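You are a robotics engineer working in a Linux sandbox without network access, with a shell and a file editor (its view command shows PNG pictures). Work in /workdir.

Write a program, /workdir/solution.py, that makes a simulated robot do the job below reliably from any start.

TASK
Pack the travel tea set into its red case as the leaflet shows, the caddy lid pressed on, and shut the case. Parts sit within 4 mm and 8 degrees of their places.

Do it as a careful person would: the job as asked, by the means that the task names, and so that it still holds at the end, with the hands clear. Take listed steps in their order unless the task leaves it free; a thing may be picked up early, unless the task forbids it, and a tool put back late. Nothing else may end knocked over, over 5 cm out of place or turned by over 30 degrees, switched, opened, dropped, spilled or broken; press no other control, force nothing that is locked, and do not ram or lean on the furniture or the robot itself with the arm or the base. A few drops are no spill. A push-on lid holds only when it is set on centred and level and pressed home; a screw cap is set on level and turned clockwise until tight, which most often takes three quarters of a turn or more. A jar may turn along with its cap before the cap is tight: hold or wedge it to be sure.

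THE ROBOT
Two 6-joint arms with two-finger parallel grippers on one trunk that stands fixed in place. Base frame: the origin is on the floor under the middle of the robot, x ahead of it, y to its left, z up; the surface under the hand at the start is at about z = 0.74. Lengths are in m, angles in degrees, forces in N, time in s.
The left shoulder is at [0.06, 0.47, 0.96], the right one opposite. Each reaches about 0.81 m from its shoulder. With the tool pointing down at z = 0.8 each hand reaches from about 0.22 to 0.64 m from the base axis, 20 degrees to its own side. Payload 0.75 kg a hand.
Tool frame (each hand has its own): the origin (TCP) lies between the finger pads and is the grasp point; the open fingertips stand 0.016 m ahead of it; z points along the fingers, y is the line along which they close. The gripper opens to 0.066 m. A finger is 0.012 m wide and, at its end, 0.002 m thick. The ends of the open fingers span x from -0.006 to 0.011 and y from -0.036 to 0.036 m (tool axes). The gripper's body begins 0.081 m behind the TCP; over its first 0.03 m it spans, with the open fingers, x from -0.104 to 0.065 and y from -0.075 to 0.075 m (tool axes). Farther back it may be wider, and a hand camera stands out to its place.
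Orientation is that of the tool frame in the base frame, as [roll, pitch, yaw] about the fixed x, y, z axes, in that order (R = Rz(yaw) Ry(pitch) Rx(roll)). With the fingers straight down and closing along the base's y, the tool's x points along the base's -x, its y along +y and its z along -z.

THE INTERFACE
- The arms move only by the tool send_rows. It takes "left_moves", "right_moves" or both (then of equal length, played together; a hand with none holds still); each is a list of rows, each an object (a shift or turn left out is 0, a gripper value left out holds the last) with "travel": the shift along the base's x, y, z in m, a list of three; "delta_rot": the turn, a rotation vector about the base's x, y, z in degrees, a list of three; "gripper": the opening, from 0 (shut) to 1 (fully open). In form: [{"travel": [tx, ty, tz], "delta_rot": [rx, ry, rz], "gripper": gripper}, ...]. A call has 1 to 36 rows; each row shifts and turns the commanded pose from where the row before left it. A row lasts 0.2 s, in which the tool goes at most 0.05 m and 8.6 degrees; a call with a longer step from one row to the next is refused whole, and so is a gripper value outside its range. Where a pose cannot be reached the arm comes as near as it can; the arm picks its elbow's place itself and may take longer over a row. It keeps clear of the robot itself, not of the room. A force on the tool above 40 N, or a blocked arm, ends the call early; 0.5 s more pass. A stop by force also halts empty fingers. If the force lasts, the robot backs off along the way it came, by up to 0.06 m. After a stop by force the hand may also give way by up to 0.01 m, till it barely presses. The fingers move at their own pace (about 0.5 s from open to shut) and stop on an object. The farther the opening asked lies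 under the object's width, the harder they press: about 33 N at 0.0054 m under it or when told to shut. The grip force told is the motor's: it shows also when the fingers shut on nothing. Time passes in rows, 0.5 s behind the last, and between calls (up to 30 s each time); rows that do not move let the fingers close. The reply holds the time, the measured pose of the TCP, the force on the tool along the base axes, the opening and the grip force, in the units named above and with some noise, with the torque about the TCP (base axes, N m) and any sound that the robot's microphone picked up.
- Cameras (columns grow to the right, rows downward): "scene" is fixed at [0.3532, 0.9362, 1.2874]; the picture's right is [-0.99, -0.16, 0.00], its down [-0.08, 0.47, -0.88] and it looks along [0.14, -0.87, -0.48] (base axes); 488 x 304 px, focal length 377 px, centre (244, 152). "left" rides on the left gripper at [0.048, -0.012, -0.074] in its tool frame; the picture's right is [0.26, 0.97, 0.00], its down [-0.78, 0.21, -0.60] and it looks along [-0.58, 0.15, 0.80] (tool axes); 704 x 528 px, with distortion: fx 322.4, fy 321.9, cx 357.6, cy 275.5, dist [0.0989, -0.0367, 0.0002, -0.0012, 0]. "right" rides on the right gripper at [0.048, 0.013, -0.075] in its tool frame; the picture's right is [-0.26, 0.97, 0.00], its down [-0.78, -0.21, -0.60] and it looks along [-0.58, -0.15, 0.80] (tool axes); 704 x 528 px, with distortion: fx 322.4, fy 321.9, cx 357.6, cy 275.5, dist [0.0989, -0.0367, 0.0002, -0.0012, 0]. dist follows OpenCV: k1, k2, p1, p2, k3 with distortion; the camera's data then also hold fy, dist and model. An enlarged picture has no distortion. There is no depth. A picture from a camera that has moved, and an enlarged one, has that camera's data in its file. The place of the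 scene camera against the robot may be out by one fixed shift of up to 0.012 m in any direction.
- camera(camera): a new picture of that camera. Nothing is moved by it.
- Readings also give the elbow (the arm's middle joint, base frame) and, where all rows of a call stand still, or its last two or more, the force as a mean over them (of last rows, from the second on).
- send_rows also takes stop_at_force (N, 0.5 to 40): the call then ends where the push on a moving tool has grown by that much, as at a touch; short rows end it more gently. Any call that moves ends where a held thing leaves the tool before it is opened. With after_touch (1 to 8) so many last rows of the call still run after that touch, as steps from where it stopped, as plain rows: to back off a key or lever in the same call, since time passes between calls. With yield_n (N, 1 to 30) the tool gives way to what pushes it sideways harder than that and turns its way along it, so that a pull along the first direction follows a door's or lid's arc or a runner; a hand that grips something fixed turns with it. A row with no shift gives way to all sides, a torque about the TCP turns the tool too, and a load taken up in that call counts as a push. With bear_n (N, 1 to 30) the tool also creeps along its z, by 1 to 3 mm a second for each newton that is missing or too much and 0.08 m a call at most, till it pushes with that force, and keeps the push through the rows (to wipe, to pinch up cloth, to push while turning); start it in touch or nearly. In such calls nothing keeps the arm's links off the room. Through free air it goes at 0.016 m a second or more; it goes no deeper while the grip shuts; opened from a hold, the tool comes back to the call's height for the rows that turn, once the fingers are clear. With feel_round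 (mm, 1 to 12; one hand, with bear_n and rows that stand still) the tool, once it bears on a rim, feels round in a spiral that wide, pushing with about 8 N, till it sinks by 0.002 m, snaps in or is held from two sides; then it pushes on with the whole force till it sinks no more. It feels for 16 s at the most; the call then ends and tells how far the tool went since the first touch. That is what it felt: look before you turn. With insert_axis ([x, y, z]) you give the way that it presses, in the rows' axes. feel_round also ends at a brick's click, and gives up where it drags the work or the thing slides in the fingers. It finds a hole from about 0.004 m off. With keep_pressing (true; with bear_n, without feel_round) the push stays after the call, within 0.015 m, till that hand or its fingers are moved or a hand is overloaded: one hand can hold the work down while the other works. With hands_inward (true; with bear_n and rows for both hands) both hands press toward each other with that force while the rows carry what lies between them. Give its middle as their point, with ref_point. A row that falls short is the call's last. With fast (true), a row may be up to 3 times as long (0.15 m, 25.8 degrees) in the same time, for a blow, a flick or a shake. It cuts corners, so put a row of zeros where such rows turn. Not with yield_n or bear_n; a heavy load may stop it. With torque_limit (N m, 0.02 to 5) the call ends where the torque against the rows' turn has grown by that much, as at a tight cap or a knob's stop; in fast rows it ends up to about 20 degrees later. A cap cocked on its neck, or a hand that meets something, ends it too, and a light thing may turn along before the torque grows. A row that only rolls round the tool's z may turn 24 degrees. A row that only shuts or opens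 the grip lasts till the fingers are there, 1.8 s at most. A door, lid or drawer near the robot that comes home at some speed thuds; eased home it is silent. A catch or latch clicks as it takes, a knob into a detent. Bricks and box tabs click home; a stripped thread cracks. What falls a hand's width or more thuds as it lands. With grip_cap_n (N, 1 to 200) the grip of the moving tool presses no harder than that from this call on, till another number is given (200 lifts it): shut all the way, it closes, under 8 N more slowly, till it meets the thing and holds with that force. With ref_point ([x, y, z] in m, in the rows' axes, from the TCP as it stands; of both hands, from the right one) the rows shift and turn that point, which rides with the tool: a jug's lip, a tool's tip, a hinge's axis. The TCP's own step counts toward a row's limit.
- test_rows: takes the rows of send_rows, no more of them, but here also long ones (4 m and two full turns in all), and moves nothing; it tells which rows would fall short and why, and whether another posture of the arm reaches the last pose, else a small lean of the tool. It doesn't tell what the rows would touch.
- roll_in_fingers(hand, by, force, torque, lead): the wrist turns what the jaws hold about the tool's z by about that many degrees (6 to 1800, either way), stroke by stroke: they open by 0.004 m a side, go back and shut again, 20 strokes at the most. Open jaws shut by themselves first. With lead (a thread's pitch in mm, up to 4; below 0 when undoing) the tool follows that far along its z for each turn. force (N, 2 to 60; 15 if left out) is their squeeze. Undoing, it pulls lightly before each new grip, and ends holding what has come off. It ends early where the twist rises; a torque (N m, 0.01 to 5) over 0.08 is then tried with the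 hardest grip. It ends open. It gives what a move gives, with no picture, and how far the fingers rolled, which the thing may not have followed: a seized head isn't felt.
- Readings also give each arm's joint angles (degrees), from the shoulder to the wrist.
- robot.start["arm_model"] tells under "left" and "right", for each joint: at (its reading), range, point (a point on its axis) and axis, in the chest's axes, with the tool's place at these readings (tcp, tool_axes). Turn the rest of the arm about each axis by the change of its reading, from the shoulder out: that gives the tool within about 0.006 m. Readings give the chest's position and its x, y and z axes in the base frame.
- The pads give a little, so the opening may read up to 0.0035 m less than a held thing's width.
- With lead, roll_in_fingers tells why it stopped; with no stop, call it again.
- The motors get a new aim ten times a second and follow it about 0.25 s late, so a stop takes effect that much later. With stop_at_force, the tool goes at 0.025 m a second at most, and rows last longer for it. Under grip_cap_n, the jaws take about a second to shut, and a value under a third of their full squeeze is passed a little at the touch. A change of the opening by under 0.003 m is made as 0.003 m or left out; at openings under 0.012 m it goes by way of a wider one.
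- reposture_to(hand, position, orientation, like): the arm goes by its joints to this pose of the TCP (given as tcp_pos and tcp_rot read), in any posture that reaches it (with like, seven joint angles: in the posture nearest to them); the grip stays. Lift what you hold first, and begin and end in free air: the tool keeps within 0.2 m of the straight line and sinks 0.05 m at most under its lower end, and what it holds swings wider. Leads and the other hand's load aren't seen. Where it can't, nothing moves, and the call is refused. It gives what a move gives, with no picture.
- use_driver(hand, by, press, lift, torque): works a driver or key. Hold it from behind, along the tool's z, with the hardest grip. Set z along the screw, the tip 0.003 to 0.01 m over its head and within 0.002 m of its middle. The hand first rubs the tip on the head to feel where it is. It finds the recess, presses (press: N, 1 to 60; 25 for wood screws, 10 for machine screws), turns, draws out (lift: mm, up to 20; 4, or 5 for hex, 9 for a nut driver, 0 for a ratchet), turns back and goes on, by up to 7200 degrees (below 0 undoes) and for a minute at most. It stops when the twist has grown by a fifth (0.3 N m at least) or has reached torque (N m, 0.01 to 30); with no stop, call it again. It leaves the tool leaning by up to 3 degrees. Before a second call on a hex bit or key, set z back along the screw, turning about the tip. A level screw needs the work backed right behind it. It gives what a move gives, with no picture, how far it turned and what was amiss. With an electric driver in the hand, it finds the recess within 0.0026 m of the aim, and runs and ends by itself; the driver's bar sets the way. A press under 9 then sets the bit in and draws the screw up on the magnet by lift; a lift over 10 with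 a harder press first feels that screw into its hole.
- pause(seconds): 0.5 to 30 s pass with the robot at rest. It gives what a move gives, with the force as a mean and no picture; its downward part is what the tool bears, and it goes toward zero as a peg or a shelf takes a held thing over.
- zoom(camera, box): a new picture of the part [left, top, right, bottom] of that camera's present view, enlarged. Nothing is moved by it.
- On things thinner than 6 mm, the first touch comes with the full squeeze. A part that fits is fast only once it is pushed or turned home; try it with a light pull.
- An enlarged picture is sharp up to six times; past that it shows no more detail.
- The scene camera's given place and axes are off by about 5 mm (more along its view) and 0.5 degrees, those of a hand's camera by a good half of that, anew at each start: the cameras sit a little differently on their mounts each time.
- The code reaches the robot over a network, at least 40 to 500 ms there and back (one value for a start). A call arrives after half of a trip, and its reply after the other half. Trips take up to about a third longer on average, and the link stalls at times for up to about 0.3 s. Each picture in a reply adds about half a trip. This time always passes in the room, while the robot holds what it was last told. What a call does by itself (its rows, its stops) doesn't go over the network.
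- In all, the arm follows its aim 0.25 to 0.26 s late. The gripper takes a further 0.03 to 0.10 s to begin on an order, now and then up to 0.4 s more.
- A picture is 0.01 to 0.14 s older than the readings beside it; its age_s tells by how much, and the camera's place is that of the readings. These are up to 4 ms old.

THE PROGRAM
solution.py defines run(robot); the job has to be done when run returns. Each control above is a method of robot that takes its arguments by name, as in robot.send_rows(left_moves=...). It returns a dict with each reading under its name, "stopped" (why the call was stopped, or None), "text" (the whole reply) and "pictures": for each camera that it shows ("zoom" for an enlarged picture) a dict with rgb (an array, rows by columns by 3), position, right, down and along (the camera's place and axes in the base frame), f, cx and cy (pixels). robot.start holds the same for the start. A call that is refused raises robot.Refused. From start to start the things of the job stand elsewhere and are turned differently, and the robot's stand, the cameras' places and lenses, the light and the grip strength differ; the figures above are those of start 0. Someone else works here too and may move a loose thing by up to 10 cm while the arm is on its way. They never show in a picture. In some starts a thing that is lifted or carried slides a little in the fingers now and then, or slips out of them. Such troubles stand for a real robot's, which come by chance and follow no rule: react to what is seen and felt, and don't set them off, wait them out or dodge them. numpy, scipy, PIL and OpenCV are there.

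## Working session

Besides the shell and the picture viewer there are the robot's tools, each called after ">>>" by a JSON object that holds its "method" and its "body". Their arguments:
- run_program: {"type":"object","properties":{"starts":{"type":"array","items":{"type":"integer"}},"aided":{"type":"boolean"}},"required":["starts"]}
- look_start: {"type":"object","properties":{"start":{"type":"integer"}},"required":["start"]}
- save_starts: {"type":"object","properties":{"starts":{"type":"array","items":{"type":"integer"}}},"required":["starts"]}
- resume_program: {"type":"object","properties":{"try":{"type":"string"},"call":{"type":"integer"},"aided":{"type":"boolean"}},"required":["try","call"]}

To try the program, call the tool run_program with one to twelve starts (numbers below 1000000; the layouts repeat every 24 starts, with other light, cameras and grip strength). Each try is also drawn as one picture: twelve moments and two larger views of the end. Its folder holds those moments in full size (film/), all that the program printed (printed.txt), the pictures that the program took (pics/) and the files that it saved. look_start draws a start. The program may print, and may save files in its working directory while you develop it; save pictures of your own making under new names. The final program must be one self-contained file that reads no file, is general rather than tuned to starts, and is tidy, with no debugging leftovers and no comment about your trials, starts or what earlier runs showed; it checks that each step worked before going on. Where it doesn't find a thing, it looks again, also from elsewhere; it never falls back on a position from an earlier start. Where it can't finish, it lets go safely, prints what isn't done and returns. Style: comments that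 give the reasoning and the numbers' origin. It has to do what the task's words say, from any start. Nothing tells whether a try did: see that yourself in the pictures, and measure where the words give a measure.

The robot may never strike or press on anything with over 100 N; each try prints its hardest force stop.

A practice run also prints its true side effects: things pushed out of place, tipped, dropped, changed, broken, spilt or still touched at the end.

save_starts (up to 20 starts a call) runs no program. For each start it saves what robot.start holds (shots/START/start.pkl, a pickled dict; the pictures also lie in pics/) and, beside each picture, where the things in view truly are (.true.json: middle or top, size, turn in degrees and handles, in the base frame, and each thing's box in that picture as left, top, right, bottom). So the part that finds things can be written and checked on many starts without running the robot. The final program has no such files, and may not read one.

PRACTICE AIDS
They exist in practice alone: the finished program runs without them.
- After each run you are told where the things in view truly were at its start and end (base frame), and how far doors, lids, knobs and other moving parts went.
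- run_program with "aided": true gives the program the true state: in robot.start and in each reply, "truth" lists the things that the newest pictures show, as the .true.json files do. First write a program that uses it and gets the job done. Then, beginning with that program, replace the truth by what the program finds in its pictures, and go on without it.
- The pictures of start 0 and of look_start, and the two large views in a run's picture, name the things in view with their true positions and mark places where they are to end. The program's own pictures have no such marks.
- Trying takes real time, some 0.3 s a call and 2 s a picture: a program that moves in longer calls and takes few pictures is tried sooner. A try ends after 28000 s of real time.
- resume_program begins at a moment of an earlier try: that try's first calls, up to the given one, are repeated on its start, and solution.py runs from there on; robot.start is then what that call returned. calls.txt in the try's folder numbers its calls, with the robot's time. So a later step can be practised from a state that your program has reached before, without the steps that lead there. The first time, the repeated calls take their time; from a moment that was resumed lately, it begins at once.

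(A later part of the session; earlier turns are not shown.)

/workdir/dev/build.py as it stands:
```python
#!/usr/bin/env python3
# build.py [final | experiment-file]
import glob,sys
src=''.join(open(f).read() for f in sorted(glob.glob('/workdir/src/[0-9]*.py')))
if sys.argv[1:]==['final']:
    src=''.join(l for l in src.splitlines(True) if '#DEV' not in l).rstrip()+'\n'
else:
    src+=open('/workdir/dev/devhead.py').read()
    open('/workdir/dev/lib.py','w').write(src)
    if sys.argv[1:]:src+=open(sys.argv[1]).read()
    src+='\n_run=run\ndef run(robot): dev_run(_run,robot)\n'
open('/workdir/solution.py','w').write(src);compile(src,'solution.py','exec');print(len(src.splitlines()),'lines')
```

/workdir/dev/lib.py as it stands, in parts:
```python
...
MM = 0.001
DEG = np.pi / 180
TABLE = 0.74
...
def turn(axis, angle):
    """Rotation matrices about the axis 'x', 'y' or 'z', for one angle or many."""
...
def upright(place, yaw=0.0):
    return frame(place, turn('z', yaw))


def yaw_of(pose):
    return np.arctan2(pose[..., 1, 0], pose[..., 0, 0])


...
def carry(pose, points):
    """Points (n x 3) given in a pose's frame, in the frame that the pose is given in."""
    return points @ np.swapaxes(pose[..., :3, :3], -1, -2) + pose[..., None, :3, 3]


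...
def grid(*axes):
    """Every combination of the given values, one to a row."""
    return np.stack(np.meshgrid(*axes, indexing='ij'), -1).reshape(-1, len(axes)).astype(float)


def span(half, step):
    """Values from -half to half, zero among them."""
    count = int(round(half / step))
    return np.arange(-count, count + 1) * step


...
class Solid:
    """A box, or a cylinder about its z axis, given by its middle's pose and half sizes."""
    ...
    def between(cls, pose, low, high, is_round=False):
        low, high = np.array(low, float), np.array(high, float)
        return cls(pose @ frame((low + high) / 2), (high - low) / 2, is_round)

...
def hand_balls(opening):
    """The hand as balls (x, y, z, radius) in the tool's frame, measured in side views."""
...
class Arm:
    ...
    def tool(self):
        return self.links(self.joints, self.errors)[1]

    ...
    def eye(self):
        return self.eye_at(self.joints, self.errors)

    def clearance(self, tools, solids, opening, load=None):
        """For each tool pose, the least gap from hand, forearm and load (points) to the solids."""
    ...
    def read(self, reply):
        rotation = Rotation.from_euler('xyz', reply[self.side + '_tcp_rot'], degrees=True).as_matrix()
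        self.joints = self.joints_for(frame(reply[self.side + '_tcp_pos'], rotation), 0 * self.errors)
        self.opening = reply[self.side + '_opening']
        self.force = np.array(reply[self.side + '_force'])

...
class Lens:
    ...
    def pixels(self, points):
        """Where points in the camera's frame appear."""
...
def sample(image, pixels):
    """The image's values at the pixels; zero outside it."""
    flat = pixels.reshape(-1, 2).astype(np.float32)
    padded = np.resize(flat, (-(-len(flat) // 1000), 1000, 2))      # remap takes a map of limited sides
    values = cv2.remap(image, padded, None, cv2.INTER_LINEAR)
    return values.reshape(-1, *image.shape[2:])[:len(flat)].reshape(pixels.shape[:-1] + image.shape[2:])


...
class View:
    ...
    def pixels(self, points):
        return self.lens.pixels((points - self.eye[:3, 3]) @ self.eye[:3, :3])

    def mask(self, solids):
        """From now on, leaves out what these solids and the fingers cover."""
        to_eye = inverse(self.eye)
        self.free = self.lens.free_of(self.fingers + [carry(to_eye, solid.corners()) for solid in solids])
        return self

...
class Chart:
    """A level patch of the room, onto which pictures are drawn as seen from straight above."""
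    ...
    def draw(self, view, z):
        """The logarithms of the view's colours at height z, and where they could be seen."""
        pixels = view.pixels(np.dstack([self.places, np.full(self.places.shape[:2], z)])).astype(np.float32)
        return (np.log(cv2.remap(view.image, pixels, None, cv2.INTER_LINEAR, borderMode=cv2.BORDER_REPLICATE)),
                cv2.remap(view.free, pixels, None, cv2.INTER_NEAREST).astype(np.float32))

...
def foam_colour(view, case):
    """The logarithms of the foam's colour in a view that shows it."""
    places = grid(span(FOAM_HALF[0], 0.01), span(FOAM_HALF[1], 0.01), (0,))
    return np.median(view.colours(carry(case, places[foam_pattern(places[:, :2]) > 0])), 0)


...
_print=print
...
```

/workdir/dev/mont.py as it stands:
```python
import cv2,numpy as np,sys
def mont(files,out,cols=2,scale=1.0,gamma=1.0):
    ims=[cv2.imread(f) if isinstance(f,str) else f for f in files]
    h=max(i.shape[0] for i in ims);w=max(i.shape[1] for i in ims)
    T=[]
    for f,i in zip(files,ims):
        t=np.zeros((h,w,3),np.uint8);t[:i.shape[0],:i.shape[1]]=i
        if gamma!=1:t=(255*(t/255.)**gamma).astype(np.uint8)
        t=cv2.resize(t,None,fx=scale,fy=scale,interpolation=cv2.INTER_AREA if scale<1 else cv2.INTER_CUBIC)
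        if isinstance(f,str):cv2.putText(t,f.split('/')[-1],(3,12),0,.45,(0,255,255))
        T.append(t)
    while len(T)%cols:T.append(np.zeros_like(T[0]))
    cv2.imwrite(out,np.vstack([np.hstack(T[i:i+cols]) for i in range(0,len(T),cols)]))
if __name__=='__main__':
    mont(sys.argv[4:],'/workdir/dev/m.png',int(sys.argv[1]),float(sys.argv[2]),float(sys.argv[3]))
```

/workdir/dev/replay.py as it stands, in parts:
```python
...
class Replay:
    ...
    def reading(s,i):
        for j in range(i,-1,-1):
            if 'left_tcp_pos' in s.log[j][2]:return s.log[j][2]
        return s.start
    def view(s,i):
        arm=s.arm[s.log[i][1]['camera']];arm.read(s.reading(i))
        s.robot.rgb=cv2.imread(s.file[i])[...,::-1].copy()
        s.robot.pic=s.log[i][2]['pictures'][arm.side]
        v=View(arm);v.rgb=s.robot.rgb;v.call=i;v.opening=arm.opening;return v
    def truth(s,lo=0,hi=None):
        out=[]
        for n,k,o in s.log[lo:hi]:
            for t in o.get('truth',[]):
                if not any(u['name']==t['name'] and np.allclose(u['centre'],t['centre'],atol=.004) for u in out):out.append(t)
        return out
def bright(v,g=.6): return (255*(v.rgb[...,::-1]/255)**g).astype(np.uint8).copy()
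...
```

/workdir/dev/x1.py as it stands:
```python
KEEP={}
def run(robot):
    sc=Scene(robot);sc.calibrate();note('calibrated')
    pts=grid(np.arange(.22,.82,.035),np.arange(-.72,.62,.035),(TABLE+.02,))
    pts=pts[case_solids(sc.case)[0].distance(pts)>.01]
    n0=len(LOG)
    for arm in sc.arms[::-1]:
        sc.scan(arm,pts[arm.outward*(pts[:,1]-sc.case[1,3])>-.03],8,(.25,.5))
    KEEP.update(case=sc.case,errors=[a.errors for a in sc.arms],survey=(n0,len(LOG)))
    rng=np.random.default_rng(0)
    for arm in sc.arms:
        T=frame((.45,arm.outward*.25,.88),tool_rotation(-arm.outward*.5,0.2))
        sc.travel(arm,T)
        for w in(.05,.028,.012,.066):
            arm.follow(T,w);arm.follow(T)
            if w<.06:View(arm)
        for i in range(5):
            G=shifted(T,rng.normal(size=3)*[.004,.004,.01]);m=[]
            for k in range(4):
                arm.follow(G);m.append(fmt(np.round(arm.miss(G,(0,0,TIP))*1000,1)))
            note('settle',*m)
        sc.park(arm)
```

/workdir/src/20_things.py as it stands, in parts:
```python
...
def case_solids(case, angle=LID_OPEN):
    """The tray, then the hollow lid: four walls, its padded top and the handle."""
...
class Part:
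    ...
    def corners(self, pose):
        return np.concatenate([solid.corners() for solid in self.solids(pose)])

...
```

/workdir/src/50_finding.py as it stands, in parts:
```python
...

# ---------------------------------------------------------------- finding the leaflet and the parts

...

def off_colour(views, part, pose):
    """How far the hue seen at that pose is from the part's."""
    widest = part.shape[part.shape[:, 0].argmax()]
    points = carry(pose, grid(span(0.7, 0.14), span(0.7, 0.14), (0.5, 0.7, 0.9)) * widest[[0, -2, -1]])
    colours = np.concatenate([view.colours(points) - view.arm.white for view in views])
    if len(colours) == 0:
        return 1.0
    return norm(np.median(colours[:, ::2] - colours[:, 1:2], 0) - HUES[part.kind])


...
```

View /workdir/dev/m.png

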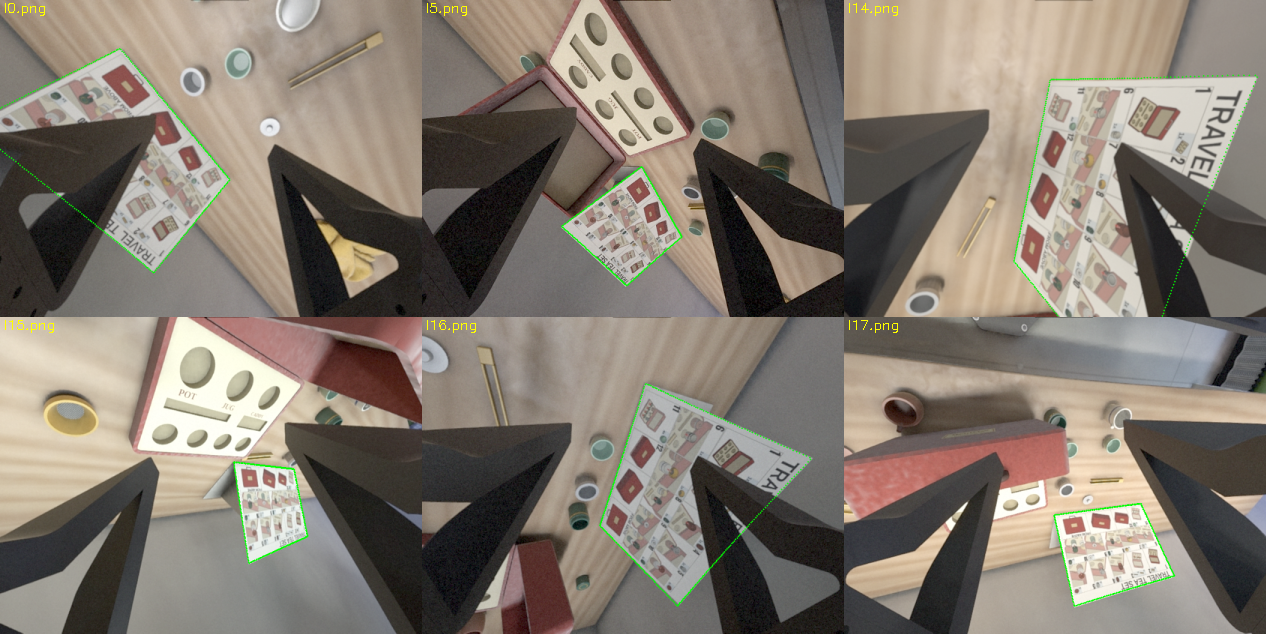

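```bash
cd /workdir/dev && cat > t31.py <<'E'
from replay import *
import sys,warnings
warnings.simplefilter('ignore')
from mont import mont
ims=[]
for n in (0,5,14,15,16,17):
    R=Replay(f'008_start{n}');a,b=R.keep['survey'];sc=R.scene
    A=[R.view(i).mask(case_solids(sc.case)) for i in R.calls if i<b]
    ch=Chart((0.0,-.95),(1.05,.95),4*MM)
    D=[ch.draw(v,TABLE) for v in A]
    im=np.nanmedian([np.where(s[...,None]>0,c,np.nan) for c,s in D],0)
    im=np.nan_to_num(np.exp(im)).clip(0,255).astype(np.uint8)[...,::-1].copy()
    for x in(.1,.2,.3,.8):im[int(x/.004),::3]=(0,255,0)
    ims.append(im[::-1,::-1])
mont(ims,'m.png',3,1,.6)
E
python3 t31.py
```

```text
(no output)
```

View /workdir/dev/m.png

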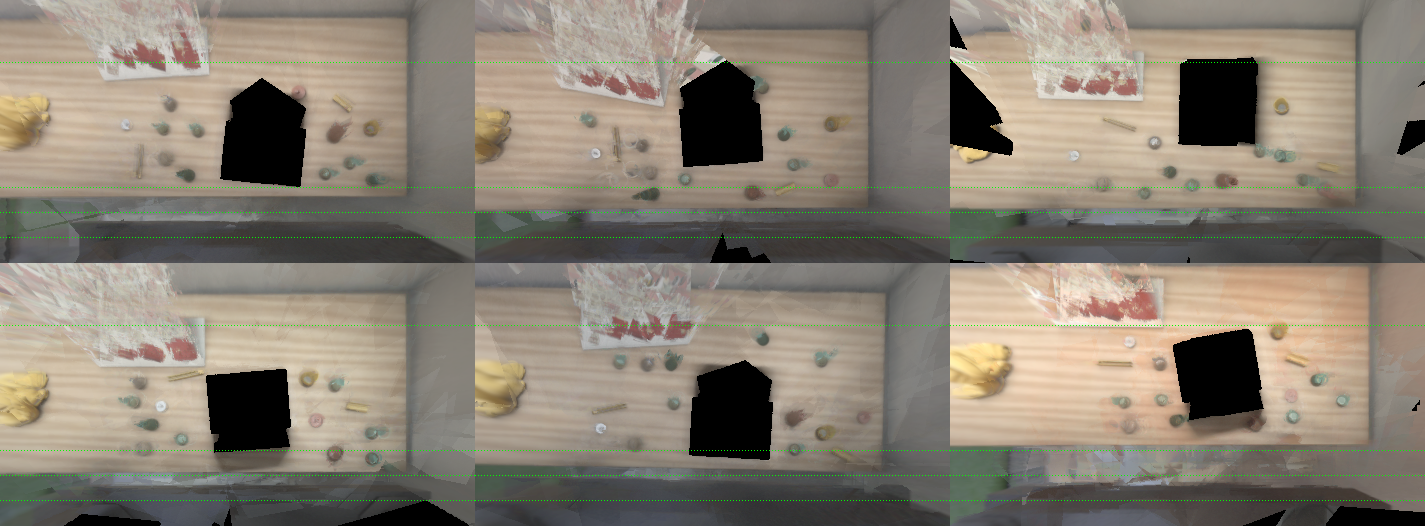

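```bash
cd /workdir/dev && cat > t32.py <<'E'
from replay import *
from mont import mont
ims=[]
for n in (0,5,16):
    R=Replay(f'008_start{n}');a,b=R.keep['survey'];sc=R.scene
    A=[R.view(i) for i in R.calls if i<b]
    P=grid(np.arange(.1,1,.05),(-.7,),(.74,.9))
    A.sort(key=lambda v:-(sample(v.free,v.pixels(P))>0).sum()*(v.arm.side=='right'))
    for v in A[:2]:
        ims.append(bright(v,.5));lib._print(n,v.call,v.eye[:3,3])
mont(ims,'m.png',3,.7,1)
E
python3 t32.py; grep -l STOPPED ../runs/*/notes.txt; grep -B2 STOPPED ../runs/*/notes.txt | cut -c1-200
```

```text
0 65 [ 0.30176569 -0.50508253  1.20243015]
0 67 [ 0.34464421 -0.57335091  1.20516074]
5 73 [ 0.39730814 -0.55435036  1.13006303]
5 75 [ 0.32309346 -0.58192644  1.21151708]
16 7 [0.19727757 0.05372725 1.17691917]
16 75 [ 0.30426455 -0.62863429  1.129276  ]
../runs/008_start16/notes.txt
../runs/008_start17/notes.txt
../runs/008_start16/notes.txt-[48] adjust 22 rms=2.26 case=[387.34,-76.11,-93.31]
../runs/008_start16/notes.txt-[48] calibrated 
../runs/008_start16/notes.txt:[77] STOPPED stopped in row 4 (right hand): the force on the tool passed its limit at 40 N (the readings are from after the stop); the commanded pose is now the measured 
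--
../runs/008_start17/notes.txt-[53] adjust 22 rms=2.34 case=[632.53,-120.93,99.72]
../runs/008_start17/notes.txt-[53] calibrated 
../runs/008_start17/notes.txt:[86] STOPPED stopped in row 15 (right hand): the force on the tool passed its limit at 46 N (the readings are from after the stop); the commanded pose is now the measured
```

View /workdir/dev/m.png

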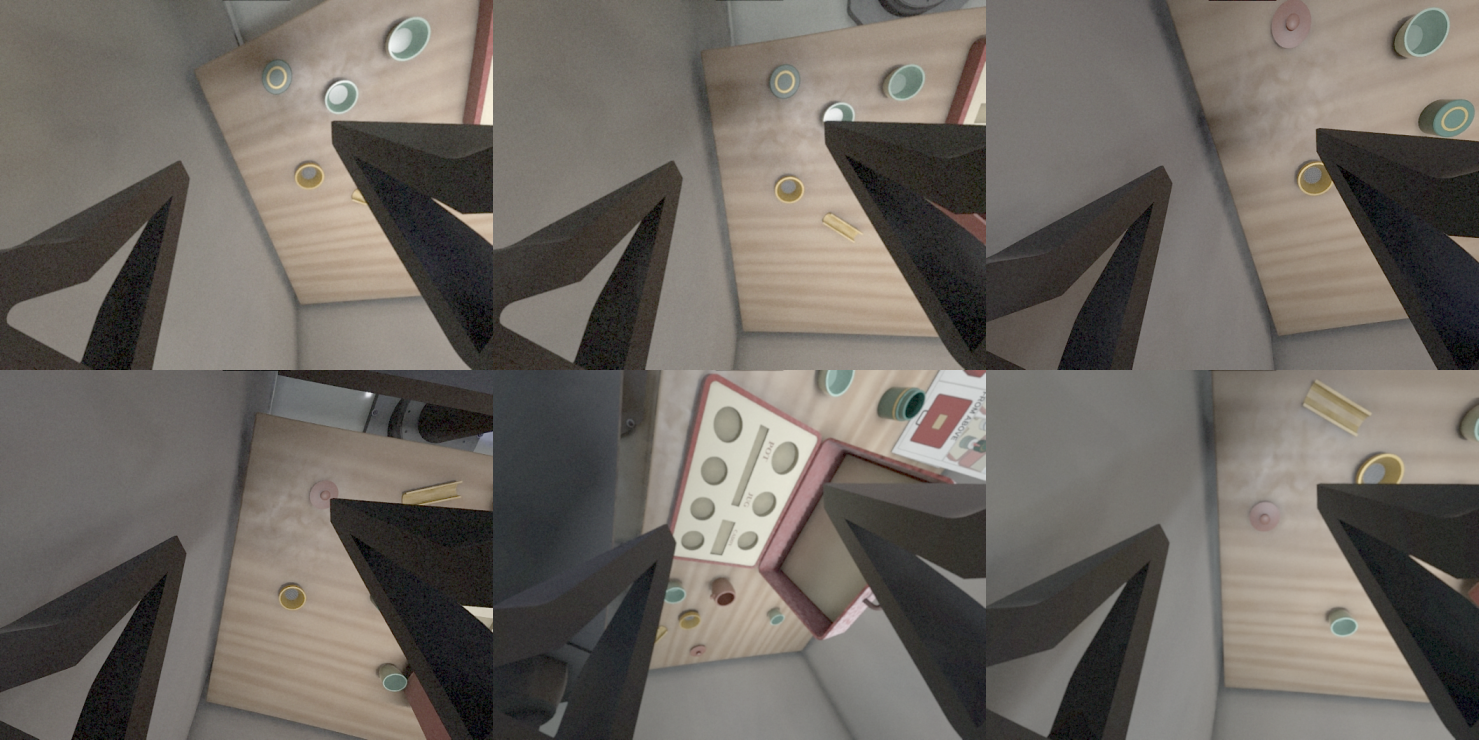

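```bash
cd /workdir/dev && cat > t33.py <<'E'
from replay import *
for n,i in ((16,76),(17,85)):
    R=Replay(f'008_start{n}');arm=R.arm['right'];arm.read(R.log[i][2])
    b=hand_balls(arm.opening);p=carry(arm.tool,b[:,:3]);k=np.argmin(p[:,1]-b[:,3])
    lib._print(n,R.log[i][2]['stopped'][:60],arm.tool[:3,3],'min y',p[k],b[k,3],arm.force, arm.clearance(arm.tool[None],case_solids(R.scene.case),arm.opening))
    arm.read(R.reading(i-1));p=carry(arm.tool,b[:,:3]);lib._print((p[:,1]-b[:,3]).min(),arm.force)
for n in (0,5,14,15,16,17):
    R=Replay(f'008_start{n}');a,b=R.keep['survey'];sc=R.scene
    A=[R.view(i).mask(case_solids(sc.case)) for i in R.calls if i<b]
    import warnings;warnings.simplefilter('ignore')
    for arm in sc.arms:arm.white=np.nanmedian([foam_colour(R.view(v.call).mask(case_solids(sc.case)[1:]),sc.case) for v in A if v.arm is arm and v.call<a][-8:],0)
    ch=Chart((0.0,-1.1),(1.3,1.1),4*MM)
    for V in (A[:2],[v for v in A if v.call<a],A):
        S=0;N=0
        for v in V:
            c,s=ch.draw(v,TABLE);c=c-v.arm.white
            S=S+s*np.tanh((c[...,0]-c[...,2]-.04)/.04);N=N+s
        def best(p):
            c=np.r_[0,np.cumsum(p-1e-6)];j=np.argmax(c-np.minimum.accumulate(c));return np.argmin(c[:j+1]),j
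        i0,i1=80,200
        for _ in range(3):
            j0,j1=best(S[i0:i1].sum(0));i0,i1=best(S[:,j0:j1].sum(1))
        lib._print(n,i0*4,i1*4,j0*4-1100,j1*4-1100,end=' | ')
    h=np.concatenate([(lambda c,s:(c-v.arm.white)[i0:i1,j0:j1][s[i0:i1,j0:j1]>0])(*ch.draw(v,TABLE)) for v in A]);w=np.concatenate([(lambda c,s:(c-v.arm.white)[:,:j0-3][s[:,:j0-3]>0])(*ch.draw(v,TABLE)) for v in A])
    lib._print(np.percentile(h[:,0]-h[:,2],(5,50,95)).round(2),np.percentile(w[:,0]-w[:,2],(5,50,95)).round(2))
E
python3 t33.py
```

```text
16 stopped in row 4 (right hand): the force on the tool passed  [ 0.36819781 -0.61763827  1.06159353] min y [ 0.38836532 -0.69127405  1.13882723] 0.018000000000000002 [ 8.2 -1.4  5. ] [0.05]
-0.709511649504663 [12.1 13.6 11.7]
17 stopped in row 15 (right hand): the force on the tool passed [ 0.45459874 -0.25000133  0.9969522 ] min y [ 0.4559734  -0.31983394  1.07943563] 0.018000000000000002 [ 0.7  1.6 -4.6] [-0.0039287]
-0.3781108164032723 [1.5 1.5 2.8]
0 268 980 -680 508 | 0 264 952 -684 1100 | 0 264 980 -680 1100 | [-0.15  0.15  0.4 ] [-0.11 -0.06 -0.02]
5 220 932 -624 380 | 5 220 932 -628 1100 | 5 220 932 -624 1100 | [-0.16  0.15  0.3 ] [-0.16 -0.1  -0.07]
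14 220 936 -672 892 | 14 220 936 -684 1100 | 14 220 936 -672 1100 | [-0.14  0.17  0.27] [-0.15 -0.08 -0.04]
15 212 932 -676 1100 | 15 216 928 -680 1100 | 15 216 928 -676 1100 | [-0.14  0.18  0.31] [-0.12 -0.05 -0.  ]
16 228 944 -680 712 | 16 228 936 -688 1100 | 16 228 936 -688 1100 | [-0.15  0.15  0.29] [-0.12 -0.07 -0.04]
17 324 1300 -728 1100 | 17 324 1044 -732 1100 | 17 324 1044 -732 1100 | [-0.03  0.27  0.41] [-0.16  0.01  0.06]
```

```bash
cd /workdir
python3 - <<'E'
p='src/50_finding.py';s=open(p).read()
s=s.replace("# ---------------------------------------------------------------- finding the leaflet and the parts","# ---------------------------------------------------------------- finding the other things")
s=s.replace('''def off_colour''','''def search_table(views):
    """The table's top as a solid: the rectangle that takes in the most wood and the least else."""
    chart = Chart((0.05, -0.9), (1.2, 0.72), 4 * MM)
    wood = np.zeros(chart.places.shape[:2], np.float32)
    for view in views:
        colours, seen = chart.draw(view, TABLE)
        warmth = colours[..., 0] - colours[..., 2]
        central = (seen > 0) & np.all(np.abs(chart.places - (0.55, 0)) < (0.2, 0.55), -1)
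        if central.sum() > 1000:            # red over blue is 0.25 lower on walls and floor
            wood += seen * np.tanh((warmth - np.median(warmth[central]) + 0.125) / 0.04)

    def best_run(values):
        sums = np.r_[0, np.cumsum(values - 1e-3)]
        end = np.argmax(sums - np.minimum.accumulate(sums))
        return slice(np.argmin(sums[:end + 1]), end)

    tops = []
    for yaw in span(10, 0.5) * DEG:
        turned = sample(wood, ((chart.places @ turn('z', -yaw)[:2, :2] - chart.places[0, 0]) / chart.cell)[..., ::-1])
        xs = slice(len(wood) // 3, len(wood) * 2 // 3)
        for _ in range(2):
            ys = best_run(turned[xs].sum(0))
            xs = best_run(turned[:, ys].sum(1))
        low, high = chart.places[xs.start, ys.start], chart.places[xs.stop - 1, ys.stop - 1]
        tops.append((turned[xs, ys].sum(), Solid.between(upright((0, 0, TABLE), yaw), (*low, -1), (*high, 1))))
    return max(tops, key=lambda top: top[0])[1]


def walls_round(table):
    """Walls stand 2 cm off the table's edges; all but the robot's side are taken to have one."""
    x, y = table.half[:2] + 15 * MM
    return [Solid.between(table.pose, (*low, -1), (*high, 1))
            for low, high in (((x, -2), (2, 2)), ((-2, y), (2, 2)), ((-2, -2), (2, -y)))]


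def off_colour''')
open(p,'w').write(s)
E
cd dev && python3 build.py x1.py && cat > t34.py <<'E'
from replay import *
import warnings;warnings.simplefilter('ignore')
for n in (0,5,14,15,16,17):
    R=Replay(f'008_start{n}');a,b=R.keep['survey'];sc=R.scene
    A=[R.view(i).mask(case_solids(sc.case)) for i in R.calls if a<=i<b];t0=time.time()
    T=search_table(A);tc=[t for t in R.truth(0,b) if t['name']=='tea case'][0]
    lib._print(n,T.corners()[::2,:2].round(3).tolist(),yaw_of(T.pose)/DEG,yaw_of(sc.case)/DEG-tc['yaw'],time.time()-t0)
E
python3 t34.py
```

```text
1225 lines
0 [[0.266, -0.68], [0.266, 0.716], [0.978, -0.68], [0.978, 0.716]] 0.0 0.38760202730709636 0.25218677520751953
5 [[0.218, -0.624], [0.218, 0.716], [0.93, -0.624], [0.93, 0.716]] 0.0 0.24974801688590276 0.2027270793914795
14 [[0.222, -0.672], [0.222, 0.716], [0.93, -0.672], [0.93, 0.716]] 0.0 -0.36021579629405664 0.20236444473266602
15 [[0.214, -0.676], [0.214, 0.716], [0.922, -0.676], [0.922, 0.716]] 0.0 0.5463637323129547 0.20518183708190918
16 [[0.22, -0.682], [0.232, 0.714], [0.932, -0.688], [0.944, 0.708]] -0.5 -1.314577686998632 0.23433136940002441
17 [[0.322, -0.724], [0.322, 0.716], [1.038, -0.724], [1.038, 0.716]] 0.0 -0.2831892047644118 0.20822596549987793
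```

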